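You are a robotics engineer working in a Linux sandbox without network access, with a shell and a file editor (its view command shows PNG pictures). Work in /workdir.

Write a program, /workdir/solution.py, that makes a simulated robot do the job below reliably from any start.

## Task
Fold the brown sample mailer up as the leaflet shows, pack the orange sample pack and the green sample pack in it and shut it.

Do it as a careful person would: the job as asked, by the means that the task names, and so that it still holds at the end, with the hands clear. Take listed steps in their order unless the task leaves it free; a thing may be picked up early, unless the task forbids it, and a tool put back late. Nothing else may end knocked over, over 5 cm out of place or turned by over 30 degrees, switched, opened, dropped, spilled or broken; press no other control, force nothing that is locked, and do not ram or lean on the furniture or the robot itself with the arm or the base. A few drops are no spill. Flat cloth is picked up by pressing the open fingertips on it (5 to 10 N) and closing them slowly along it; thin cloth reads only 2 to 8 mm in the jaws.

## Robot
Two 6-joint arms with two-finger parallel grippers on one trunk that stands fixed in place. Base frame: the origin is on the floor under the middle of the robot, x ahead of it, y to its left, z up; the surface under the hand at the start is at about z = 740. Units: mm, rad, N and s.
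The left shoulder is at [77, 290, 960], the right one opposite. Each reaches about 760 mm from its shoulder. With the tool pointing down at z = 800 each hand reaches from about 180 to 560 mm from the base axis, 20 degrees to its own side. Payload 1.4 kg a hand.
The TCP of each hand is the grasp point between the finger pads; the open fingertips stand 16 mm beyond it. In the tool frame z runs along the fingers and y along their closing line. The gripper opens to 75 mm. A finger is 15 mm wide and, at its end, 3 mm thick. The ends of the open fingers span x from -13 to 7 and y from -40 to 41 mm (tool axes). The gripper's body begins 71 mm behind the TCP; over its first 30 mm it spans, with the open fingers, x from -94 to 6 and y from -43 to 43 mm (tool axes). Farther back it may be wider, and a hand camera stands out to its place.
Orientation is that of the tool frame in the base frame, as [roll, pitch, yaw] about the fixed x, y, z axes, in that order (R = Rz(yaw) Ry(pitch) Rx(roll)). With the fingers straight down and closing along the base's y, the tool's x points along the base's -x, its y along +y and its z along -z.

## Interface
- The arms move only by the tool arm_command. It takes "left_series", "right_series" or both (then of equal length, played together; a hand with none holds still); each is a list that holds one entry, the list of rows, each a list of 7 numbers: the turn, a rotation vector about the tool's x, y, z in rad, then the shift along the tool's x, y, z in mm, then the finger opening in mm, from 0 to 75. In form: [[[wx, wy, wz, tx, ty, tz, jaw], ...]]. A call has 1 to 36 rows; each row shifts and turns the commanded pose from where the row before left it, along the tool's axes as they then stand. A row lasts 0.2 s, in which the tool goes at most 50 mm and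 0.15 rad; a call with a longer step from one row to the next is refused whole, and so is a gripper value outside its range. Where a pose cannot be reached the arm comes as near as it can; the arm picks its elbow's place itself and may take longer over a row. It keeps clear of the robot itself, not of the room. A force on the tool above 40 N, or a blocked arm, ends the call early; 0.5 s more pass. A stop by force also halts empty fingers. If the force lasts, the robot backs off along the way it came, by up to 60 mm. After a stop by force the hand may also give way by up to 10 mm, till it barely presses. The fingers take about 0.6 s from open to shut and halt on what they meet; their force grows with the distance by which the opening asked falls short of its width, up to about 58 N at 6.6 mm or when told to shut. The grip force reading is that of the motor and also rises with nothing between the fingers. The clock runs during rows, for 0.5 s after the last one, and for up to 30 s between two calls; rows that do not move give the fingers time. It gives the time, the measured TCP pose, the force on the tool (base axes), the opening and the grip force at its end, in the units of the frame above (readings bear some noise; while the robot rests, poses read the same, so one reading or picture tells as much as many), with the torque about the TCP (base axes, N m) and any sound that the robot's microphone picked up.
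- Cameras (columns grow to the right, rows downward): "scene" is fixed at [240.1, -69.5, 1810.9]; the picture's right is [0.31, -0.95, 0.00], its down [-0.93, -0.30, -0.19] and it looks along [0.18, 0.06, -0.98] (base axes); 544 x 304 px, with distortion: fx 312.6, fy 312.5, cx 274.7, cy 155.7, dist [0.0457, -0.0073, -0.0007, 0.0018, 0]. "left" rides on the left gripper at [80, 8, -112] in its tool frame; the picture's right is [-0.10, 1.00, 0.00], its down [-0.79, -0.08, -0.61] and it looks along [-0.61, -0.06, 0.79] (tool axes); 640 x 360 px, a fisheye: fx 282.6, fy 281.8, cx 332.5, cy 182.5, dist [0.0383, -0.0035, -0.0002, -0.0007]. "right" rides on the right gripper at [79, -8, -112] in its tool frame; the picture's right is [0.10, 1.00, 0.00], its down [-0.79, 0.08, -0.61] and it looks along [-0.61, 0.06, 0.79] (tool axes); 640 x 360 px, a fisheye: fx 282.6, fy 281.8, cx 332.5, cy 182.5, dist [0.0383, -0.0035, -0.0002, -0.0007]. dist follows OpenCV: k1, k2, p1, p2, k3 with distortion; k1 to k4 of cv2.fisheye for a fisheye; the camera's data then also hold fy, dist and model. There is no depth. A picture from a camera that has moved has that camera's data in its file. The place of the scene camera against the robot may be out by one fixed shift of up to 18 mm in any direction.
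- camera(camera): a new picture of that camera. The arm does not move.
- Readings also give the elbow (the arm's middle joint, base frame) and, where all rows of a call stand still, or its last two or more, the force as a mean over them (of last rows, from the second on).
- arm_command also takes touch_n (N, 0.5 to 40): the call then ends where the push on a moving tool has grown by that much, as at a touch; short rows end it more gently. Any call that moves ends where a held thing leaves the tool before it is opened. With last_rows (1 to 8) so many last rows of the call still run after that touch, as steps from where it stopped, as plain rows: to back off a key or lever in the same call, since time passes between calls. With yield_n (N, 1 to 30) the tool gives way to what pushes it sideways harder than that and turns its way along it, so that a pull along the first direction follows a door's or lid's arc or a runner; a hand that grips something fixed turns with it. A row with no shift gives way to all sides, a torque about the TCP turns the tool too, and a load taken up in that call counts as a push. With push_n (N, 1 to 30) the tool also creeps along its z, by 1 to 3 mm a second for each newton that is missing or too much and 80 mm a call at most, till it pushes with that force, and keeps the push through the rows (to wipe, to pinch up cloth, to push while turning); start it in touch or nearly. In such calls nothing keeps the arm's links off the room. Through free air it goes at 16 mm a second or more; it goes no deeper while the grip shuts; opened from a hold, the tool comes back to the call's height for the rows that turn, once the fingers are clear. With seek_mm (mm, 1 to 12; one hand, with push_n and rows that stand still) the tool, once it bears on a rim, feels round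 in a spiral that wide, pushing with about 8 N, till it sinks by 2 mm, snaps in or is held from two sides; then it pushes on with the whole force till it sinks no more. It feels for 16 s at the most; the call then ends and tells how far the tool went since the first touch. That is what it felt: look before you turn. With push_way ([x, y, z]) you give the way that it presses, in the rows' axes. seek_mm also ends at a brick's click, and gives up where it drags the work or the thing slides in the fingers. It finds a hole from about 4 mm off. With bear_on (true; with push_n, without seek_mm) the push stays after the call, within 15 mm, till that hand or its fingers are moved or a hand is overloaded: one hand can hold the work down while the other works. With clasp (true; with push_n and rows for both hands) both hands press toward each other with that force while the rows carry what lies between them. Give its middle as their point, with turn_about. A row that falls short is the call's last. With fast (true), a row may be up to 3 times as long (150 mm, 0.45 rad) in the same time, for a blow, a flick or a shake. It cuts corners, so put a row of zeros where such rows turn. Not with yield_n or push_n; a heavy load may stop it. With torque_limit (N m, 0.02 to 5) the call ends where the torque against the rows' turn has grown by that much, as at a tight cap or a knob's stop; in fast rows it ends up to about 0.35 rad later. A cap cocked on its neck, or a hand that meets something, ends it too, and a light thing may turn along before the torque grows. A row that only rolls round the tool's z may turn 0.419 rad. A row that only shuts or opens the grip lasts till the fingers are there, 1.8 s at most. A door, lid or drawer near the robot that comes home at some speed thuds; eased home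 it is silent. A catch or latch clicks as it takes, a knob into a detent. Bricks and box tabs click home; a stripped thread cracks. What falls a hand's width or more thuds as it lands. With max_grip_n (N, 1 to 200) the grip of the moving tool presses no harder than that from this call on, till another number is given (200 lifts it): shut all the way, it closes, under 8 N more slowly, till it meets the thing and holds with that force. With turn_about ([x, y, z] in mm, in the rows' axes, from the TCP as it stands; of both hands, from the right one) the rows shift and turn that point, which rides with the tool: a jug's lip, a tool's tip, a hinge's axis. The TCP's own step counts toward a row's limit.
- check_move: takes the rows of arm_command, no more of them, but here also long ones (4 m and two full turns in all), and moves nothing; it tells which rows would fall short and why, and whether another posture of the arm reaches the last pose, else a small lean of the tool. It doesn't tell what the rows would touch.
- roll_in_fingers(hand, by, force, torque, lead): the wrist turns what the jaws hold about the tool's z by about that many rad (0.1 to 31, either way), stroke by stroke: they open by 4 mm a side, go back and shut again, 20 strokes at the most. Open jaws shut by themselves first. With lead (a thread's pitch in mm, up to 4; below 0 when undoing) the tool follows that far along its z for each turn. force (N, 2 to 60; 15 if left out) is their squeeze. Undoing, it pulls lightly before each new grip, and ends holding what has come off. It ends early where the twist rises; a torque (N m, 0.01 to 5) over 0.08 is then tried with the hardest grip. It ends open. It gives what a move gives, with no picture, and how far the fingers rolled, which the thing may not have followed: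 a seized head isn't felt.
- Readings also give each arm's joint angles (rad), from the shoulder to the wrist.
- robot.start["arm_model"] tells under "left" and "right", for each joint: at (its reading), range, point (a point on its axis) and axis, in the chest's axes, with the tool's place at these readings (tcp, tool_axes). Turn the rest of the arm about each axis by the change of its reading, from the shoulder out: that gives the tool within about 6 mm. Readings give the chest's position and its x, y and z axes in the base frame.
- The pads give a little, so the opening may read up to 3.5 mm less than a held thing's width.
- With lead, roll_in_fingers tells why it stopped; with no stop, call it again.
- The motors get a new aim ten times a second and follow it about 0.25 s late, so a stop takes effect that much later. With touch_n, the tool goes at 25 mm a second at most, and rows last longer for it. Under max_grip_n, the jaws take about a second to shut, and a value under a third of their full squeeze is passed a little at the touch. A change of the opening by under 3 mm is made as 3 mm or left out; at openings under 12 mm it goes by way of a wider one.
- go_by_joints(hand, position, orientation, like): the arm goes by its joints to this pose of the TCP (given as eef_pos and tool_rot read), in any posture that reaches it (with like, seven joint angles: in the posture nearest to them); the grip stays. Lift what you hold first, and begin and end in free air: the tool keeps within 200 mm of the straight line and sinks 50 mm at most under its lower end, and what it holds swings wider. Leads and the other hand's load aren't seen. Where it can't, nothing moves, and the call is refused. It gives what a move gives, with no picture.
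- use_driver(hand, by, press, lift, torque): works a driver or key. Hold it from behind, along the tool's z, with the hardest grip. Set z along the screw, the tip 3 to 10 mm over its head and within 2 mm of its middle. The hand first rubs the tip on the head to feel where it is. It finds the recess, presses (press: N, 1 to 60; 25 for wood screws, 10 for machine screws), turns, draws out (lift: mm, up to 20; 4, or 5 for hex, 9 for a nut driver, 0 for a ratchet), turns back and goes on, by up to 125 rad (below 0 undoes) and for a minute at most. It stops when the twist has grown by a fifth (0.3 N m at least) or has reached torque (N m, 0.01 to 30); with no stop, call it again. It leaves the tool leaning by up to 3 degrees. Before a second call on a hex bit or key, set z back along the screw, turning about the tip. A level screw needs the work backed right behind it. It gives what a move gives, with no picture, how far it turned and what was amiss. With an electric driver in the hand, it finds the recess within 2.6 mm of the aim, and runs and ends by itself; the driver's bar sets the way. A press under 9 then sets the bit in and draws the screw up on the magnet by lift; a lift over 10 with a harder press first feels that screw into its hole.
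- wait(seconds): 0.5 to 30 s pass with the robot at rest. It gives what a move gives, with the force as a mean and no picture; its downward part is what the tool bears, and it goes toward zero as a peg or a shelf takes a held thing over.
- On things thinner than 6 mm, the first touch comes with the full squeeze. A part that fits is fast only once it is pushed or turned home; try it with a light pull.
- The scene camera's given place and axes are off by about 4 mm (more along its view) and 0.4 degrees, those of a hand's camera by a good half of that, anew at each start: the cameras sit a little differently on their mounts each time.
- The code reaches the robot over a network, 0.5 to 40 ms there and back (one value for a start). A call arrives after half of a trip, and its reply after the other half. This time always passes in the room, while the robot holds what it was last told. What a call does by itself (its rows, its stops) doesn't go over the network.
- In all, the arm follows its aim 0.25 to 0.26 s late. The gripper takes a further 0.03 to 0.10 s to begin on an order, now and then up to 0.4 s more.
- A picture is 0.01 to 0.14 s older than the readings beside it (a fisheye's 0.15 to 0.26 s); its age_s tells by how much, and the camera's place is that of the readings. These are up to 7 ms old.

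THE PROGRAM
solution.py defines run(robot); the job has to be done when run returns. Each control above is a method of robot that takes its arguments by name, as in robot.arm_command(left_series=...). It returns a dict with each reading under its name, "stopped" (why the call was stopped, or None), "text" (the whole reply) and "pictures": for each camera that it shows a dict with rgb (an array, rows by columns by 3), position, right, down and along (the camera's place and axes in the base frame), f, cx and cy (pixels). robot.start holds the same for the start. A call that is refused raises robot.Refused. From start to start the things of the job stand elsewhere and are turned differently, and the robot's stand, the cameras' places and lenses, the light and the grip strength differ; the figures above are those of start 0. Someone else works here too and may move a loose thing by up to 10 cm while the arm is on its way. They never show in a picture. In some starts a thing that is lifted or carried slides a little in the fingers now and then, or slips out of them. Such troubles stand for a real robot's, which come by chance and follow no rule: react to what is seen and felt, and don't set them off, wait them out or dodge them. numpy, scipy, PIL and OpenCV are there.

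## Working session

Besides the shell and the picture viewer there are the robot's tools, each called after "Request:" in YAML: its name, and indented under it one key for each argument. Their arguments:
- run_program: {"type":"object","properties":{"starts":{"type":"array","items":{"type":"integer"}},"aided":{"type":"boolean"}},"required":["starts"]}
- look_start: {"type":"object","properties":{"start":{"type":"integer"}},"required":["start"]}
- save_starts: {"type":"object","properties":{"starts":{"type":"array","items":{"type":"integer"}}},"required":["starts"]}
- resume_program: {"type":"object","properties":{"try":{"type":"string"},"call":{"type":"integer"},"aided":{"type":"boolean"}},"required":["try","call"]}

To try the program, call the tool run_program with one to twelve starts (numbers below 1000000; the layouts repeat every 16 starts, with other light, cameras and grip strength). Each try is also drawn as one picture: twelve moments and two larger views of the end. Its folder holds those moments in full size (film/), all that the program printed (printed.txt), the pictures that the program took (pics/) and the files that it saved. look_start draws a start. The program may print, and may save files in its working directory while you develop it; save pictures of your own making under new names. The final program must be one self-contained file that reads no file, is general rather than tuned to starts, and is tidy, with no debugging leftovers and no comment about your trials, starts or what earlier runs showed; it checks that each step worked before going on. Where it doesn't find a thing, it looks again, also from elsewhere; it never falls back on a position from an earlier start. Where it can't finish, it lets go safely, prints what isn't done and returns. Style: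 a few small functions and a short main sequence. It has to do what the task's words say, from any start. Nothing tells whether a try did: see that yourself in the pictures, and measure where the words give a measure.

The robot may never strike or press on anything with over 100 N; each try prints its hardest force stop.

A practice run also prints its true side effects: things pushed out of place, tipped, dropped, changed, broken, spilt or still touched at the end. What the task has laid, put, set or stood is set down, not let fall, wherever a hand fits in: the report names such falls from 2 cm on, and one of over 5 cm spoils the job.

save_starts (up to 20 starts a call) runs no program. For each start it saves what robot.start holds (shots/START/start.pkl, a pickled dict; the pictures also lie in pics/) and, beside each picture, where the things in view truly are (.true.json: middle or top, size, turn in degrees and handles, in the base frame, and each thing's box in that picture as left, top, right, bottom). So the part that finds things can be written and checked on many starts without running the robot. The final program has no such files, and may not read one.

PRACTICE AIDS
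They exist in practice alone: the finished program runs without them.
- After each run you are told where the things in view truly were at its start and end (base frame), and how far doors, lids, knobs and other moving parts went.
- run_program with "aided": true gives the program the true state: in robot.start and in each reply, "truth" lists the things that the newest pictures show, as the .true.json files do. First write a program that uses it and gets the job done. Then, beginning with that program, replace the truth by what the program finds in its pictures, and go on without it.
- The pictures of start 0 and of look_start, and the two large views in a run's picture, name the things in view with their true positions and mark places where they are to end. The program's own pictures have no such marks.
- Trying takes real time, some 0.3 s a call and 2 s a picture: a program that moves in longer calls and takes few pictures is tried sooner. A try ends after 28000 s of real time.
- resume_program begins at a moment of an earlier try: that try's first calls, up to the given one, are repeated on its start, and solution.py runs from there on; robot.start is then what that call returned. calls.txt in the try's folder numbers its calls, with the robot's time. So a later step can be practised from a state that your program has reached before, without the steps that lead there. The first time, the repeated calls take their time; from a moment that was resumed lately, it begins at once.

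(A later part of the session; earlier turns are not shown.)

```bash
cd /workdir && ls && ls src dev && wc -l src/*.py dev/*.py
```

```text
dev
pics
runs
shots
solution.py
src
start0
v
dev:
Q.py
base0.py
bot.py
build.py
c1.py
c2.py
c3.py
c4.py
c5.py
calerr.py
calview.py
cam.py
colS.pkl
crop.py
data.py
dry.py
e.py
end.py
exp.py
exp_old.py
exp_v1.py
fit0.py
flex.py
harness.py
k1.py
k2.py
kin.py
lay.py
leaf.py
leaf2.py
load.py
lv.py
model.py
mont.py
obs.pkl
p.py
p.sh
packs.py
packs2.py
pk.py
pk2.py
pk3.py
pk4.py
q.py
range.py
src_v1
t1.py
t10.py
t11.py
t2.py
t3.py
t4.py
t5.py
t6.py
t7.py
t8.py
t9.py
tab.py
tidy.py
tr.py
v1.py
v2
v2.py

src:
a_geom.py
b_mailer.py
b_vision.py
c_motion.py
d_tray.py
e_packs.py
f_lid.py
   162 src/a_geom.py
    58 src/b_mailer.py
   167 src/b_vision.py
   314 src/c_motion.py
   366 src/d_tray.py
   128 src/e_packs.py
   214 src/f_lid.py
    19 dev/Q.py
    26 dev/base0.py
    51 dev/bot.py
    13 dev/build.py
    18 dev/c1.py
    18 dev/c2.py
    25 dev/c3.py
    35 dev/c4.py
    11 dev/c5.py
    10 dev/calerr.py
    12 dev/calview.py
    25 dev/cam.py
    10 dev/crop.py
    24 dev/data.py
    54 dev/dry.py
     4 dev/e.py
     4 dev/end.py
   253 dev/exp.py
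   381 dev/exp_old.py
   216 dev/exp_v1.py
    30 dev/fit0.py
     8 dev/flex.py
    69 dev/harness.py
    20 dev/k1.py
    13 dev/k2.py
    42 dev/kin.py
    10 dev/lay.py
    10 dev/leaf.py
     8 dev/leaf2.py
     2 dev/load.py
    12 dev/lv.py
    27 dev/model.py
    12 dev/mont.py
    23 dev/p.py
    12 dev/packs.py
    10 dev/packs2.py
    11 dev/pk.py
    11 dev/pk2.py
     6 dev/pk3.py
     7 dev/pk4.py
     5 dev/q.py
    21 dev/range.py
    24 dev/t1.py
    17 dev/t10.py
    12 dev/t11.py
    24 dev/t2.py
    40 dev/t3.py
    10 dev/t4.py
    31 dev/t5.py
    17 dev/t6.py
    10 dev/t7.py
    15 dev/t8.py
    32 dev/t9.py
    15 dev/tab.py
     5 dev/tidy.py
     6 dev/tr.py
    11 dev/v1.py
    12 dev/v2.py
  3268 total
```

```bash
cd /workdir && cat src/a_geom.py src/b_mailer.py
```

```text
"""Fold a mailer up from its flat blank, put two sample packs in it and shut it."""
import re
from collections import namedtuple
from functools import partial

import cv2
import numpy as np
from scipy.ndimage import map_coordinates
from scipy.optimize import least_squares
from scipy.spatial.transform import Rotation

# ---------------------------------------------------------------- geometry

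SIDE = {"left": 1, "right": -1}
OTHER = {"left": "right", "right": "left"}
PACK = {"left": "orange", "right": "green"}
TABLE = 740.0
CARD = 3.0
DOWN = np.diag([-1.0, 1.0, -1.0])
UP = np.array([0.0, 0.0, 1.0])
TIP = np.array([0.0, 0.0, 16.0])
# Where the work is brought (x, y, yaw) so that both arms reach around it, and where the packs wait meanwhile.
FLAT_PLACE, WORK_PLACE, TUCK_PLACE, LID_PLACE = np.array([[356.0, 0, 0], [386, 0, 0], [388, 5, -2], [376, 0, -1]])
ASIDE = {"left": (360.0, 440.0), "right": (400.0, -385.0)}
norm = np.linalg.norm


def sin(deg):
    return np.sin(np.radians(deg))


def cos(deg):
    return np.cos(np.radians(deg))


def turn(vector):
    return Rotation.from_rotvec(vector).as_matrix()


def turn_vector(R):
    return Rotation.from_matrix(R).as_rotvec()


def rx(deg):
    c, s = cos(deg), sin(deg)
    return np.array([[1, 0, 0], [0, c, -s], [0, s, c]])


def ry(deg):
    c, s = cos(deg), sin(deg)
    return np.array([[c, 0, s], [0, 1, 0], [-s, 0, c]])


def rz(deg):
    c, s = cos(deg), sin(deg)
    return np.array([[c, -s, 0], [s, c, 0], [0, 0, 1]])


def compose(a, b):
    """Poses are pairs (position, rotation matrix); b is given in a's frame."""
    return a[0] + a[1] @ b[0], a[1] @ b[1]


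def inverse(a):
    return -a[1].T @ a[0], a[1].T


# ---------------------------------------------------------------- arm model (joint angles in degrees)

JOINT_MIN = np.array([-148.0, -88, 2, -88, 2, -118])
JOINT_MAX = np.array([173.0, 118, 175, 88, 178, 118])
FLANGE = np.array([[0, 0, 1.0], [0, 1, 0], [-1, 0, 0]])


def chain(side, q):
    """The TCP pose, and a point on and the direction of each joint's axis."""
    r1 = rz(-side * q[0])
    r2 = r1 @ ry(q[1])
    r3 = r2 @ ry(q[2] - 90)
    r4 = r3 @ ry(q[3])
    r5 = r4 @ rz(side * (q[4] - 90))
    r6 = r5 @ rx(-side * q[5])
    points = np.cumsum([[60, 300 * side, 960], r1 @ [20, 0, 0], r2 @ [0, 0, 264], r3 @ [245, 0, 60],
                        r4 @ [74, 0, 0], [0, 0, 0]], axis=0)
    axes = np.array([[0, 0, -side], r1[:, 1], r1[:, 1], r1[:, 1], side * r4[:, 2], -side * r5[:, 0]])
    return (points[5] + r6 @ [166.3, 0, -44], r6 @ FLANGE), points, axes


def joints_for(side, pose):
    """Joint angles for a TCP pose, and the room left to the nearest limit (below 0: out of reach)."""
    p, R = pose
    wrist = p - R @ [44, 0, 166.3] - [60, 300 * side, 960]
    heading = np.degrees(np.arctan2(wrist[1], wrist[0]))
    M = rz(-heading) @ R @ FLANGE.T
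    yaw, pitch = np.degrees([np.arcsin(np.clip(M[1, 0], -1, 1)), np.arctan2(-M[2, 0], M[0, 0])])
    M = rz(-yaw) @ ry(-pitch) @ M
    roll = np.degrees(np.arctan2(M[2, 1], M[1, 1]))
    r, _, z = [np.hypot(wrist[0], wrist[1]) - 20, 0, wrist[2]] - ry(pitch) @ [74, 0, 0]
    a, b = 264.0, np.hypot(245, 60)
    d = np.hypot(r, z)
    shoulder = np.degrees(np.arctan2(r, z) - np.arccos(np.clip((a * a + d * d - b * b) / (2 * a * d), -1, 1)))
    elbow = np.degrees(np.arccos(np.clip((d * d - a * a - b * b) / (2 * a * b), -1, 1)) + np.arctan2(60, 245))
    q = np.array([-side * heading, shoulder, elbow, pitch - shoulder - elbow + 90, 90 + side * yaw, -side * roll])
    return q, min((q - JOINT_MIN).min(), (JOINT_MAX - q).min(), a + b - d)


def error_modes(side, q):
    """Columns: how each possible flaw of the arm shifts (mm) and turns (rad) the TCP."""
    (p, R), points, axes = chain(side, q)

    def twist(axis, centre):
        return np.radians(np.r_[np.cross(axis, p - centre), axis])

    masses = [1.25, 0.85, 0.46, 0.35, 0.6]
    centres = np.vstack([(points[1:4] + points[2:5]) / 2, points[4] + np.outer([20, 75], R[:, 2])])
    load = [axes[i] @ np.cross(masses[i - 1:] @ (centres[i - 1:] - points[i]), [0, 0, -0.00981]) for i in (1, 2, 3)]
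    offsets = [twist(a, c) for a, c in zip(axes, points)]
    shifts = [np.r_[a, 0, 0, 0] for a in [*R.T, *np.eye(3)]]
    leans = [twist(a, p) for a in R.T[:2]] + [twist(a, [350, 100 * side, 800]) for a in np.eye(3)]
    return np.array(offsets + shifts + leans + [offsets[i + 1] * (load[i] - m) for i, m in enumerate((7, 4, 0))]).T


ERROR_MEAN = np.r_[np.zeros(15), -1.3, 0, 0.1, 0.2, 0.6]
ERROR_SPREAD = np.r_[0.7, 1, 1.2, 2, 2, 3, [2.5] * 3, [6] * 3, 1.5, 1.5, 0.8, 0.8, 0.8, 0.07, 0.2, 0.5]


# ---------------------------------------------------------------- cameras

def given_pose(pic):
    u, _, v = np.linalg.svd(np.array([pic["right"], pic["down"], pic["along"]], float).T)
    return np.array(pic["position"], float), u @ v


def project(pic, pose, points):
    X, k = (np.asarray(points, float) - pose[0]) @ pose[1], pic["dist"]
    if pic["model"] == "fisheye":
        r = np.hypot(X[..., 0], X[..., 1]) + 1e-9
        t = np.arctan2(r, X[..., 2])
        g = t * np.polyval([*k[::-1], 1], np.minimum(t, 1.6) ** 2) / r
        x, y = X[..., 0] * g, X[..., 1] * g
    else:
        a, b = X[..., 0] / np.maximum(X[..., 2], 1), X[..., 1] / np.maximum(X[..., 2], 1)
        r2 = np.minimum(a * a + b * b, 3)
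        g = np.polyval([k[4], k[1], k[0], 1], r2)
        x = a * g + 2 * k[2] * a * b + k[3] * (r2 + 2 * a * a)
        y = b * g + 2 * k[3] * a * b + k[2] * (r2 + 2 * b * b)
    return np.stack([x * pic["f"] + pic["cx"], y * pic["fy"] + pic["cy"]], -1)


def rays(pic, pose, pixels):
    K = np.array([[pic["f"], 0, pic["cx"]], [0, pic["fy"], pic["cy"]], [0, 0, 1]])
    undistort = cv2.fisheye.undistortPoints if pic["model"] == "fisheye" else cv2.undistortPoints
    flat = undistort(np.array(pixels, float).reshape(-1, 1, 2), K, np.array(pic["dist"], float)).reshape(-1, 2)
    return np.c_[flat, np.ones(len(flat))] @ pose[1].T


def top_view(pic, pose, xs, ys, z):
    """The picture as it falls on a level plane: rows follow xs, columns ys."""
    X, Y = np.meshgrid(xs, ys, indexing="ij")
    uv = project(pic, pose, np.stack([X, Y, np.full(X.shape, z)], -1)).astype(np.float32)
    return cv2.remap(pic["rgb"], uv[..., 0], uv[..., 1], cv2.INTER_LINEAR)


# ---------------------------------------------------------------- the mailer
# Mailer frame: origin on the table under the middle of the floor panel, u toward the lid, v to the left.
# A panel: the one it hangs on, a point of their crease, the way from the crease into it, its outline when flat.

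def mirrored(half):
    return half + [(u, -v) for u, v in half[::-1]]


EAR = [(65, 94.8), (122.3, 94.8), (119.7, 127.3), (106.3, 151.3), (68, 151.3), (65, 148)]
WING = [(127.5, 86.7), (127.5, 93), (129, 98), (138, 112.5), (157.5, 129.2), (178.3, 140.4), (218.2, 140.4), (237.6, 86.7)]
INNER = [(-58.8, 168), (-56, 227.8), (-46, 227.8), (-45, 231), (-21, 231), (-20, 227.8)]
PANELS = {"floor": (None, (0, 0), (1, 0), mirrored([(-61.5, 98.2), (61.5, 98.2)])),
          "front": ("floor", (-61.5, 0), (-1, 0), mirrored([(-113.5, 3), (-117, 8), (-124, 10), (-124, 94.8), (-61.5, 94.8)])),
          "back": ("floor", (61.5, 0), (1, 0), mirrored([(61.5, 94.8), (124.6, 94.8)])),
          "lid": ("back", (124.6, 0), (1, 0), mirrored([(124.6, 86.7), (244, 86.7)])),
          "tuck": ("lid", (244, 0), (1, 0), mirrored([(244, 82.8), (284, 81.8), (295, 74.6), (300.4, 62.5)]))}
for _hand, _side in SIDE.items():
    for _name, _parent, _crease, _outline in (
            ("front ear", "front", 94.8, [(-u, v) for u, v in EAR]), ("back ear", "back", 94.8, EAR), ("wing", "lid", 86.7, WING),
            ("outer", "floor", 98.2, [(-63, 98.2), (-63, 161), (63, 161), (63, 98.2)]),
            ("rim", _hand + " outer", 161, [(-59.1, 161), (-58.8, 168), (58.8, 168), (59.1, 161)]),
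            ("inner", _hand + " rim", 168, INNER + [(-u, v) for u, v in INNER[::-1]])):
        PANELS[_hand + " " + _name] = _parent, (0, _crease * _side), (0, _side), [(u, v * _side) for u, v in _outline]


def fold(angles):
    """Each panel's pose (from its flat place to its folded one) at these crease angles; those left out are 0."""
    poses = {None: (np.zeros(3), np.eye(3))}
    for name, (parent, crease, way, _) in PANELS.items():
        R, pivot = turn(np.radians(angles.get(name, 0)) * np.array([way[1], -way[0], 0])), np.array([*crease, CARD / 2])
        poses[name] = compose(poses[parent], (pivot - R @ pivot, R))
    return poses


def frame(place):
    return np.array([place[0], place[1], TABLE]), rz(place[2])


def folded(shape, owner, points):
    """Where points of the flat blank are in the base frame. A shape is x, y, yaw and then the creases' angles."""
    poses = fold(dict(zip(CREASES, shape[3:])))
    p, R = (np.array(part)[owner] for part in zip(*[compose(frame(shape), poses[name]) for name in PANELS]))
    return p + np.einsum("nij,nj->ni", R, points)


def edge_samples():
    """Along all panels' sides: the panel's number, a point and the direction there that leads off the panel."""
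    for owner, (_, _, _, outline) in enumerate(PANELS.values()):
        polygon = np.array(outline if cv2.contourArea(np.float32(outline), True) < 0 else outline[::-1], float)
        for a, b in zip(polygon, np.roll(polygon, -1, 0)):
            n = int(norm(b - a) // 4)
            for i in range(n):
                yield owner, [*(a + (b - a) * (i + 0.5) / n), CARD], [a[1] - b[1], b[0] - a[0], 0] / norm(b - a)


CREASES = list(PANELS)[1:]
OWNER, EDGE_POINTS, EDGE_NORMALS = map(np.array, zip(*edge_samples()))
```

```bash
cd /workdir && cat src/b_vision.py
```

```text
# ---------------------------------------------------------------- seeing the mailer

MOUNT = {"left": (np.array([80.3, 7.8, -112]), turn(np.radians([-28.43, -31.39, 91.8]))),
         "right": (np.array([79.2, -8.5, -112]), turn(np.radians([-30.57, -27.74, 81.1])))}


def camera_mount(hand, pics):
    """The camera's pose in the tool frame, from where it sees the two open fingertips."""
    grey = np.max([p["rgb"].mean(2) for p in pics], 0).astype(np.float32)
    tips = []
    for y in (-39.6, 39.6):
        u, v = project(pics[0], MOUNT[hand], [6.5, y, 15.3]).astype(int)
        window = cv2.resize(grey[v - 22:v + 23, u - 22:u + 23], None, fx=5, fy=5, interpolation=cv2.INTER_CUBIC)
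        dark = (window < (np.median(window) + window.min()) / 2).astype(np.uint8)
        _, labels, stats, _ = cv2.connectedComponentsWithStats(dark)
        rows, cols = np.nonzero(labels == 1 + stats[1:, 4].argmax())
        near = (rows > rows.min() + 5) & (rows < rows.min() + 25)
        tips.append([u - 22.4 + cols[near].mean() / 5, v - 22.4 + rows.min() / 5])
    d = rays(pics[0], MOUNT[hand], tips)
    depth = np.linalg.lstsq(np.c_[-d[0], d[1]], [0, 79.2, 0], rcond=None)[0]
    return [6.5, 0, 15.3] - depth @ d / 2, MOUNT[hand][1]


def brownness(rgb):
    c = rgb.astype(np.float32)
    return (c[..., 0] - c[..., 2]) / (c.sum(-1) + 60)


def filled(size, pixels):
    mask = np.zeros(size, np.uint8)
    for i in range(len(PANELS)):
        cv2.fillPoly(mask, [np.int32(pixels[OWNER == i].round())], 1)
    return mask


def find_blank(pic, pose):
    """Rough place (x, y, yaw) of the flat blank in one picture, and how well its shape matches there."""
    res = 5.0
    xs, ys = np.arange(-150, 950, res), np.arange(-700, 700, res)
    view = top_view(pic, pose, xs, ys, TABLE + CARD)
    brown, seen = brownness(view), view.max(2) > 70
    brown = (np.clip((brown - np.percentile(brown[seen], 40)) / 0.05, 0, 1) * 2 - 1) * seen
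    best = (-1, None)
    for yaw in range(-180, 180, 3):
        shape = filled((141, 141), (EDGE_POINTS @ rz(yaw).T)[:, 1::-1] / res + 70)
        rim = cv2.dilate(shape, np.ones((9, 9))) - shape
        score = cv2.matchTemplate(brown.astype(np.float32), np.float32(shape / shape.sum() - rim / rim.sum()),
                                  cv2.TM_CCORR) / 2
        i, j = np.unravel_index(score.argmax(), score.shape)
        if score[i, j] > best[0]:
            best = score[i, j], np.array([xs[i + 70], ys[j + 70], yaw])
    return best[1], best[0]


def find_steps(pic, uv, n, reach):
    """Along each normal the strongest brown-to-grey step within reach pixels, and whether there is one."""
    if "warmth" not in pic:
        c = cv2.GaussianBlur(pic["rgb"].astype(np.float32), (0, 0), 0.7)
        dark = cv2.morphologyEx(np.uint8((c[..., 0] < 95) & (brownness(c) < 0.07)), cv2.MORPH_OPEN, np.ones((5, 5)))
        pic["warmth"] = np.where(cv2.dilate(dark, np.ones((7, 7))), np.nan, c[..., 0] - c[..., 2])
    s = np.arange(-reach - 2, reach + 2.01, 0.5)
    X = uv[:, None] + n[:, None] * s[:, None]
    w = map_coordinates(pic["warmth"], [X[..., 1], X[..., 0]], order=1, cval=np.nan)
    step = np.nan_to_num(w[:, :-6] + w[:, 1:-5] + w[:, 2:-4] - w[:, 4:-2] - w[:, 5:-1] - w[:, 6:]) / 3
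    i, k = np.arange(len(uv)), (step[:, 1:-1] * (1 - 0.3 * abs(s[4:-4]) / reach)).argmax(1) + 1
    a, b, c = step[i, k - 1], step[i, k], step[i, k + 1]
    offset = s[3 + k] + 0.25 * np.clip((c - a) / np.maximum(2 * b - a - c, 1e-6), -1, 1)
    return uv + n * offset[:, None], (b > 12) & (b >= np.maximum(a, c)) & (np.minimum(a, c) > 0)


def outline_matches(pic, camera, shape, reach):
    """Match the edges that stand against the background: their panels, flat points, pixels and normals."""
    low, high, out, along = (project(pic, camera, folded(shape, OWNER, EDGE_POINTS + shift)) for shift in
                             ([0, 0, -CARD], 0, EDGE_NORMALS, np.cross(EDGE_NORMALS, [0, 0, 1])))
    n = (along - high)[:, ::-1] * [-1, 1]
    n *= (np.sign(((out - high) * n).sum(1)) / (norm(n, axis=1) + 1e-9))[:, None]
    under = (((low - high) * n).sum(1) > 0)[:, None]
    uv, mask = np.where(under, low, high), filled(np.array(pic["rgb"].shape[:2]) * 2, low + high)
    free = ~np.any([map_coordinates(mask, 2 * (uv + n * d).T[::-1], order=0, cval=1) for d in (0.7, 2, 4)], 0)
    found, ok = find_steps(pic, uv[free], n[free], reach)
    free[free] = ok
    return OWNER[free], (EDGE_POINTS - under * [0, 0, CARD])[free], found[ok], n[free]


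def misses(pic, camera, shape, matches):
    owner, points, uv, n = matches
    return ((project(pic, camera, folded(shape, owner, points)) - uv) * n).sum(1)


def robust_step(residuals, x, scale):
    """One step on unknowns of spread 1, in which residuals well beyond the scale count for little."""
    miss = residuals(x)
    J = np.array([residuals(x + step) - miss for step in 1e-3 * np.eye(len(x))]).T / 1e-3
    step = np.zeros(len(x))
    for s in scale * np.array([2.5, 1.7, 1.3, 1, 1, 1]):
        weight = 0.4 * min(1, s) / (s ** 2 + (miss + J @ step) ** 2)
        step = np.linalg.solve(J.T * weight @ J + np.eye(len(x)), -J.T @ (weight * miss) - x)
    return x + step


def fit_mailer(views, guess, spread, reaches=(20, 12, 7, 4, 2, 2)):
    """Lay the mailer's outline on the views: (picture, camera pose, doubt about it in mm and degrees).
    Gives the shape and the views with their cameras corrected."""
    def unpack(x):
        return guess + spread * x[:len(guess)], [
            (pic, (p + doubt[0] * a, turn(np.radians(doubt[1] * b)) @ R), doubt)
            for (pic, (p, R), doubt), (a, b) in zip(views, x[len(guess):].reshape(-1, 2, 3))]

    def residuals(x):
        shape, moved = unpack(x)
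        return np.concatenate([misses(*view[:2], shape, m) for view, m in zip(moved, matches)])

    x = np.zeros(len(guess) + 6 * len(views))
    for reach in reaches:
        shape, moved = unpack(x)
        matches = [outline_matches(*view[:2], shape, reach) for view in moved]
        x = robust_step(residuals, x, reach / 5)
    return unpack(x)


def support(shape, views, reach=2):
    """How many points of the outline show in the views."""
    return sum(len(outline_matches(*view[:2], shape, reach)[0]) for view in views)


# ---------------------------------------------------------------- seeing the packs

PACK_TOP = TABLE + 19


def match_pack(pic, camera, near, half, res, yaws):
    """The best score and place (x, y, yaw) of a pack, label up or down, within half (x, y) of a point."""
    n = int(90 / res)
    xs, ys = (c + res * np.arange(-n - h // res, n + h // res + 1) for c, h in zip(near, half))
    tint, pale = cv2.split(top_view(pic, camera, xs, ys, PACK_TOP))
    best = (0, None)
    for yaw in yaws:
        top, label = (np.array([[-50, -22.5], [50, -22.5], [50, y], [-50, y]]) @ rz(-yaw)[:2, :2] for y in (22.5, 10.5))
        foot = top + (camera[0][:2] - near - top) * 19 / (camera[0][2] - TABLE)
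        whole, white = (np.float32(cv2.fillConvexPoly(np.zeros((2 * n + 1,) * 2, np.uint8), cv2.convexHull(
            np.int32(16 * (corners[:, ::-1] / res + n))), 1, shift=4)) for corners in (np.r_[top, foot], label))
        area = cv2.dilate(whole, cv2.getStructuringElement(cv2.MORPH_ELLIPSE, (int(16 / res) | 1,) * 2))
        for white in (white, 0 * white):
            a, b = (part - within * part.sum() / within.sum() for part, within in
                    ((whole - white, area), (0.4 * white, area - whole + white)))
            score = (cv2.matchTemplate(tint, a, cv2.TM_CCORR) + cv2.matchTemplate(pale, b, cv2.TM_CCORR)) * res / norm([a, b])
            i, j = np.unravel_index(score.argmax(), score.shape)
            if score[i, j] > best[0]:
                best = score[i, j], np.array([xs[i + n], ys[j + n], yaw])
    return best


def find_pack(pic, camera, colour, mailer):
    """Place (x, y, yaw) of the pack with this colour on its sides and on a band of its label, or None."""
    rgb = pic["rgb"]
    table = np.median(rgb[(abs(brownness(rgb)) < 0.05) & (rgb.min(2) > 80)], 0)
    r, g, b = cv2.split(np.float32(rgb * table[1] / table))
    card = cv2.dilate(filled(r.shape, project(pic, camera, folded(mailer, OWNER, EDGE_POINTS))), np.ones((7, 7)))
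    tint = np.clip(r - g - 42 * card if colour == "orange" else np.minimum(g - r, 1.6 * (g - b)), 8, 50) - 8
    pale = np.clip(2 * cv2.morphologyEx(b, cv2.MORPH_CLOSE, np.ones((7, 7))) - b - table[1], -25, 50)
    pale *= cv2.dilate(cv2.blur(tint, (5, 5)), np.ones((121, 121))) > 15
    pic, under = dict(pic, rgb=np.dstack([tint, np.float32(pale)])), np.array([420, camera[0][1]])
    score, place = match_pack(pic, camera, under, (230, 420), 3, range(0, 360, 8))
    if score > 300:
        score, place = match_pack(pic, camera, place[:2], (50, 50), 1, place[2] + np.r_[-14:15:2, 166:195:2])
    return place if score > 750 else None
```

```bash
cd /workdir && cat src/c_motion.py
```

```text
# ---------------------------------------------------------------- moving the hands

FRICTION = np.array([0.05, 0.27, 0.25, 0.52, 0.53, 0.5])
STIFFNESS = np.radians([240e3, 240e3, 240e3, 15e3, 15e3, 9e3])
FREE = np.zeros(6)


class Failed(Exception):
    pass


def check(good, trouble):
    if not good:
        raise Failed(trouble)


class Stop(namedtuple("Stop", "p R jaw load")):
    """A point of a hand's way, in the mailer frame: the fingertips' middle, the tool's axes, the opening, and the
    force and torque (N, N mm) that the hand is to exert there."""

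    def moved(self, shift):
        return self._replace(p=self.p + shift)


class Arm:
    """What one arm was last told, and how its true pose differs from the one that it reads."""

    def __init__(self, hand, state):
        self.hand, self.side = hand, SIDE[hand]
        self.flaws, self.mount = ERROR_MEAN.copy(), MOUNT[hand]
        self.jaw = float(np.clip(state[hand + "_finger_gap"], 0, 75))
        self.restart(state)

    def restart(self, state):
        self.told = self.read(state)
        self.q = joints_for(self.side, self.told)[0]
        self.lead, self.trim = np.zeros(6), np.zeros(3)
        self.aim, self.load = self.true(self.told), FREE

    def read(self, state):
        return (np.array(state[self.hand + "_eef_pos"], float),
                Rotation.from_euler("xyz", state[self.hand + "_tool_rot"]).as_matrix())

    def error(self, pose):
        return error_modes(self.side, joints_for(self.side, pose)[0]) @ self.flaws

    def true(self, read):
        e = self.error(read)
        return read[0] + e[:3], turn(e[3:]) @ read[1]

    def reading_for(self, pose):
        read = pose
        for _ in range(2):
            e = self.error(read)
            read = pose[0] - e[:3], turn(-e[3:]) @ pose[1]
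        return read

    def room(self, pose):
        return joints_for(self.side, self.reading_for(pose))[1]

    def row(self, pose, jaw, load):
        """The next row toward a true pose; each joint is led by as much as friction and the load hold it back."""
        load = self.load + (load - self.load) / max(1, norm((load - self.load)[:3]) / 8)
        p, R = self.reading_for(pose)
        q = joints_for(self.side, (p + self.trim, R))[0]
        self.lead = np.clip(self.lead + (q - self.q) / 0.15, -1, 1)
        _, points, axes = chain(self.side, q)
        ahead = FRICTION * self.lead + np.c_[np.cross(axes, p - points), axes] @ load / STIFFNESS
        told = chain(self.side, np.clip(q + ahead, JOINT_MIN + 0.5, JOINT_MAX - 0.5))[0]
        shift, R = compose(inverse(self.told), told)
        w = turn_vector(R)
        shift, w = shift / max(1, norm(shift) / 49), w / max(1, norm(w) / 0.148)
        self.told = compose(self.told, (shift, turn(w)))
        self.q, self.aim, self.jaw, self.load = q, pose, jaw, load
        return [float(x) for x in (*w, *shift, jaw)]


class Cell:
    """The two arms and the mailer's place. Hand poses are those of the fingertips' middle in the mailer frame."""

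    def __init__(self, robot):
        self.robot, self.state = robot, robot.start
        self.arms = {hand: Arm(hand, robot.start) for hand in SIDE}
        self.place, self.angles, self.seen, self.locked, self.clicks = np.zeros(3), {}, {}, {}, 0
        self.scene = given_pose(robot.start["pictures"]["scene"])
        self.pitch_on_pack = dict.fromkeys(SIDE, 0)

    def frame(self):
        return frame(self.place)

    def shape(self):
        return np.r_[self.place, [self.angles.get(name, 0) for name in CREASES]]

    def to_base(self, p, R):
        return compose(self.frame(), (np.asarray(p, float) - R @ TIP, R))

    def from_base(self, pose):
        p, R = compose(inverse(self.frame()), pose)
        return p + R @ TIP, R

    def aim(self, hand):
        return self.from_base(self.arms[hand].aim)

    def tip(self, hand):
        arm = self.arms[hand]
        return self.from_base(arm.true(arm.read(self.state)))

    def gap(self, hand):
        return self.state[hand + "_finger_gap"]

    def pressure(self, hand):
        return self.state[hand + "_wrist_force"][2]

    def room(self, hand, stop):
        return self.arms[hand].room(self.to_base(stop.p, stop.R))

    def line(self, hand, stops, speed=100):
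        """Rows' poses, openings and loads on straight lines through the stops."""
        arm, path = self.arms[hand], []
        (p0, R0), jaw0, load0 = self.aim(hand), arm.jaw, arm.load
        for p, R, jaw, load in stops:
            w, load = turn_vector(R0.T @ R), (load.reshape(2, 3) @ self.frame()[1].T).ravel()
            n = int(max(norm(p - p0) / (0.2 * speed), norm(w) / min(0.11, 0.002 * speed), norm((load - load0)[:3]) / 8))
            for t in np.arange(1, n + 2) / (n + 1):
                path.append((self.to_base(p0 + (p - p0) * t, R0 @ turn(w * t)), jaw0 + (jaw - jaw0) * t,
                             load0 + (load - load0) * t))
            p0, R0, jaw0, load0 = p, R, jaw, load
        return path

    def swing(self, hand, pose, jaw):
        """Rows' poses that go by the joints to a TCP pose in the base frame."""
        arm = self.arms[hand]
        q0, q1 = (joints_for(arm.side, arm.reading_for(p))[0] for p in (arm.aim, pose))
        n = 1
        while True:
            poses = [chain(arm.side, q0 + (q1 - q0) * i / n)[0] for i in range(n + 1)]
            longest = max(max(norm(a[0] - b[0]) / 38, norm(turn_vector(a[1].T @ b[1])) / 0.115)
                          for a, b in zip(poses, poses[1:]))
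            if longest <= 1:
                return [(arm.true(p), jaw, FREE) for p in poses[1:]]
            n = int(n * longest) + 1

    def play(self, paths, rest=0, **options):
        """Send the hands along their paths. Card that slides off the pads ends a call; the rest is then sent anew."""
        for hand, path in paths.items():
            check(all(self.arms[hand].room(pose) > -12 for pose, _, _ in path), "the %s hand does not reach there" % hand)
        first, n = 0, max(map(len, paths.values())) + rest
        while first < n:
            series = {hand + "_series": [[self.arms[hand].row(*path[min(i, len(path) - 1)])
                                          for i in range(first, min(n, first + 36))]] for hand, path in paths.items()}
            self.state = self.robot.arm_command(**series, **options)
            self.clicks += str(self.state.get("heard")).count("click")
            stop = self.state["stopped"] or ("out of reach" if "out of reach" in self.state["text"] else "")
            for hand, arm in self.arms.items() if stop else ():
                paths.setdefault(hand, [(arm.aim, arm.jaw, arm.load)])
                arm.restart(self.state)
            if "left the tool" in stop:
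                first += int(re.search(r"row (\d+)|$", stop).group(1) or 36)
                n = max(n, first + 4)
            elif stop:
                raise Failed("a move was stopped: " + stop)
            else:
                first += 36

    def go(self, hand, *stops, speed=100, rest=0, **options):
        self.play({hand: self.line(hand, stops, speed)}, rest, **options)

    def go_both(self, stops_of_side, hands=SIDE, speed=100, rest=0, **options):
        self.play({hand: self.line(hand, stops_of_side(SIDE[hand]), speed) for hand in hands}, rest, **options)

    def travel(self, rest=0, **stops):
        self.play({hand: self.swing(hand, self.to_base(p, R), jaw) for hand, (p, R, jaw, _) in stops.items()}, rest)

    def grip(self, hand, jaw, force=200):
        arm = self.arms[hand]
        self.play({hand: [(arm.aim, jaw, arm.load)]}, rest=2, max_grip_n=force)
        return self.gap(hand)

    def wait(self, seconds):
        self.state = self.robot.wait(seconds=seconds)

    def settle(self, hand, within):
        """Trim the command till the fingertips rest where they are aimed."""
        arm = self.arms[hand]
        for _ in range(4):
            miss = self.aim(hand)[0] - self.tip(hand)[0]
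            if norm(miss) < within:
                break
            arm.trim = np.clip(arm.trim + 0.9 * self.frame()[1] @ miss, -8, 8)
            self.play({hand: [(arm.aim, arm.jaw, arm.load)]}, rest=1)

    def picture(self, camera):
        return self.robot.camera(camera=camera)["pictures"][camera]

    def view(self, camera):
        arm = self.arms.get(camera)
        return self.picture(camera), compose(arm.true(arm.read(self.state)), arm.mount) if arm else self.scene, (1, 0.15)


def tool(yaw, pitch=0, roll=0):
    """Fingers down with the camera on the -u side, then leaned (pitch > 0: the tips toward the camera's side;
    roll > 0: the tips to the left as the camera sees it) and turned about the vertical."""
    return rz(yaw) @ rx(roll) @ ry(pitch) @ DOWN


def free(point, R, jaw=0):
    return Stop(np.array(point, float), R, jaw, FREE)


def at(point, R, gap=0, finger=0, push=(0, 0, 0)):
    """A stop that puts a fingertip (finger: 1 or -1 along the tool's y, 0 for both) over the point with its lowest
    corner at the point's height, and pushes there with the given force."""
    tip = R @ [0, finger * (gap / 2 + 1.4), 0]
    sag = 6.5 * abs(R[2, 0]) + (1.4 if finger else gap / 2 + 2.8) * abs(R[2, 1])
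    return Stop(np.add(point, sag * UP) - tip, R, gap, np.r_[push, np.cross(tip + R @ TIP, push)])


# ---------------------------------------------------------------- measuring

def watch_pose(hand):
    return np.array([400.0, 227 * SIDE[hand], 979]), tool(-90 * SIDE[hand], -28)


def watch(cell, *hands):
    cell.play({h: cell.swing(h, watch_pose(h), 75) for h in hands}, rest=2, max_grip_n=200)


def blank_from_above(cell):
    pic = cell.picture("scene")
    place, score = find_blank(pic, given_pose(pic))
    check(score > 0.3, "the flat mailer is not to be seen")
    flat = np.zeros(len(CREASES))
    return pic, fit_mailer([(pic, given_pose(pic), (0, 0))], np.r_[place, flat], np.r_[20, 20, 8, flat], (6, 3, 2))[0][:3]


def calibrate(cell):
    """Find the flat blank and measure arms and cameras on it; once more if it has been moved meanwhile."""
    cell.angles, cell.seen = dict.fromkeys(CREASES, 0), {}
    watch(cell, *SIDE)
    pic, place = blank_from_above(cell)
    for _ in range(3):
        cell.place = before = place
        survey(cell)
        pic, place = blank_from_above(cell)
        if norm((place - before) * [1, 1, 3]) < 5:
            cell.scene = fit_mailer([(pic, given_pose(pic), (12, 0.5))], cell.shape(), 0, (10, 6, 3, 2))[1][0][1]
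            return
    raise Failed("the mailer does not lie still")


def survey(cell):
    """Look at the flat blank from poses like those of the work; fit the arms' flaws and the blank's place."""
    shots = []
    for hand, arm in cell.arms.items():
        s, taken = arm.side, [(cell.picture(hand), arm.read(cell.state))]
        for x, y, z, yaw, pitch, roll in ((520, 110, 120, -90, -20, 0), (400, 20, 100, -90, -30, 0), (300, -20, 100, -90, -10, 0),
                                          (400, 0, 130, 0, 0, 0), (420, 70, 90, 80, 35, 0), (420, 60, 110, 30, 0, -35),
                                          (390, 150, 110, 0, -25, -40), (400, 95, 120, 0, -40, 0), (370, 200, 80, 0, -5, 0)):
            cell.play({hand: cell.swing(hand, (np.array([x, y * s, TABLE + z]), tool(yaw * s, pitch, roll * s)), 75)}, rest=3)
            taken.append((cell.picture(hand), arm.read(cell.state)))
        watch(cell, hand)
        arm.mount = camera_mount(hand, [pic for pic, _ in taken])
        for pic, read in taken:
            shape, (view,) = fit_mailer([(pic, compose(arm.true(read), arm.mount), (20, 5))], cell.shape(), 0, (40, 25, 15, 8, 4, 2))
            matches = outline_matches(*view[:2], shape, 2)
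            if len(matches[0]) > 90:
                shots.append((arm, pic, read, error_modes(s, joints_for(s, read)[0]), matches))
                adjust(cell, shots)


def adjust(cell, shots):
    n = len(ERROR_MEAN)

    def flaws(x, arm):
        return ERROR_MEAN + ERROR_SPREAD * (x[3:3 + n] if arm.side > 0 else x[3 + n:])

    def residuals(x):
        out = []
        for arm, pic, read, modes, (_, points, uv, normals) in shots:
            e = modes @ flaws(x, arm)
            camera = compose((read[0] + e[:3], turn(e[3:]) @ read[1]), arm.mount)
            out.append(((project(pic, compose(inverse(frame(cell.place + 50 * x[:3])), camera), points) - uv) * normals).sum(1))
        return np.concatenate(out)

    x = robust_step(residuals, robust_step(residuals, np.zeros(3 + 2 * n), 10), 1.5)
    cell.place = cell.place + 50 * x[:3]
    for arm in cell.arms.values():
        read = arm.reading_for(arm.aim)
        arm.flaws = flaws(x, arm)
        arm.aim = arm.true(read)


def look(cell, *hands):
    """Bring these hands (both, if none is named) to their watch poses and measure the mailer's place and creases."""
    hands = hands or tuple(SIDE)
    watch(cell, *hands)
    cell.angles.update(cell.locked)
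    cell.seen.update(cell.locked)
    views, guess = [cell.view(camera) for camera in (*hands, "scene")], cell.shape()
    worked = [i for i, name in enumerate(CREASES, 3) if cell.angles.get(name, 0) != cell.seen.get(name, 0)]
    spread = np.r_[20, 20, 8, np.where(abs(guess[3:]) > 3, 4, 1.0) * [name not in cell.locked for name in CREASES]]
    spread[worked] = 12
    shape, moved = fit_mailer(views, guess, spread)
    if support(shape, moved) < 80 * len(views):
        starts = [guess + np.r_[x, y, yaw, [0] * len(CREASES)] for x in (-50, 0, 50) for y in (-50, 0, 50) for yaw in (-15, 0, 15)]
        shape, moved = max((fit_mailer(views, start, spread) for start in starts), key=lambda fit: support(*fit))
    for i in worked:
        trials = [np.r_[shape[:i], angle, shape[i + 1:]] for angle in range(-56, 130, 7)]
        best = max(trials, key=lambda trial: support(trial, moved, 4))
        if support(best, moved, 4) > support(shape, moved, 4) + 15:
            shape, moved = fit_mailer(views, best, spread, (7, 4, 2, 2))
    cell.place, cell.angles = shape[:3], dict(zip(CREASES, shape[3:]))
    cell.seen = dict(cell.angles)
```

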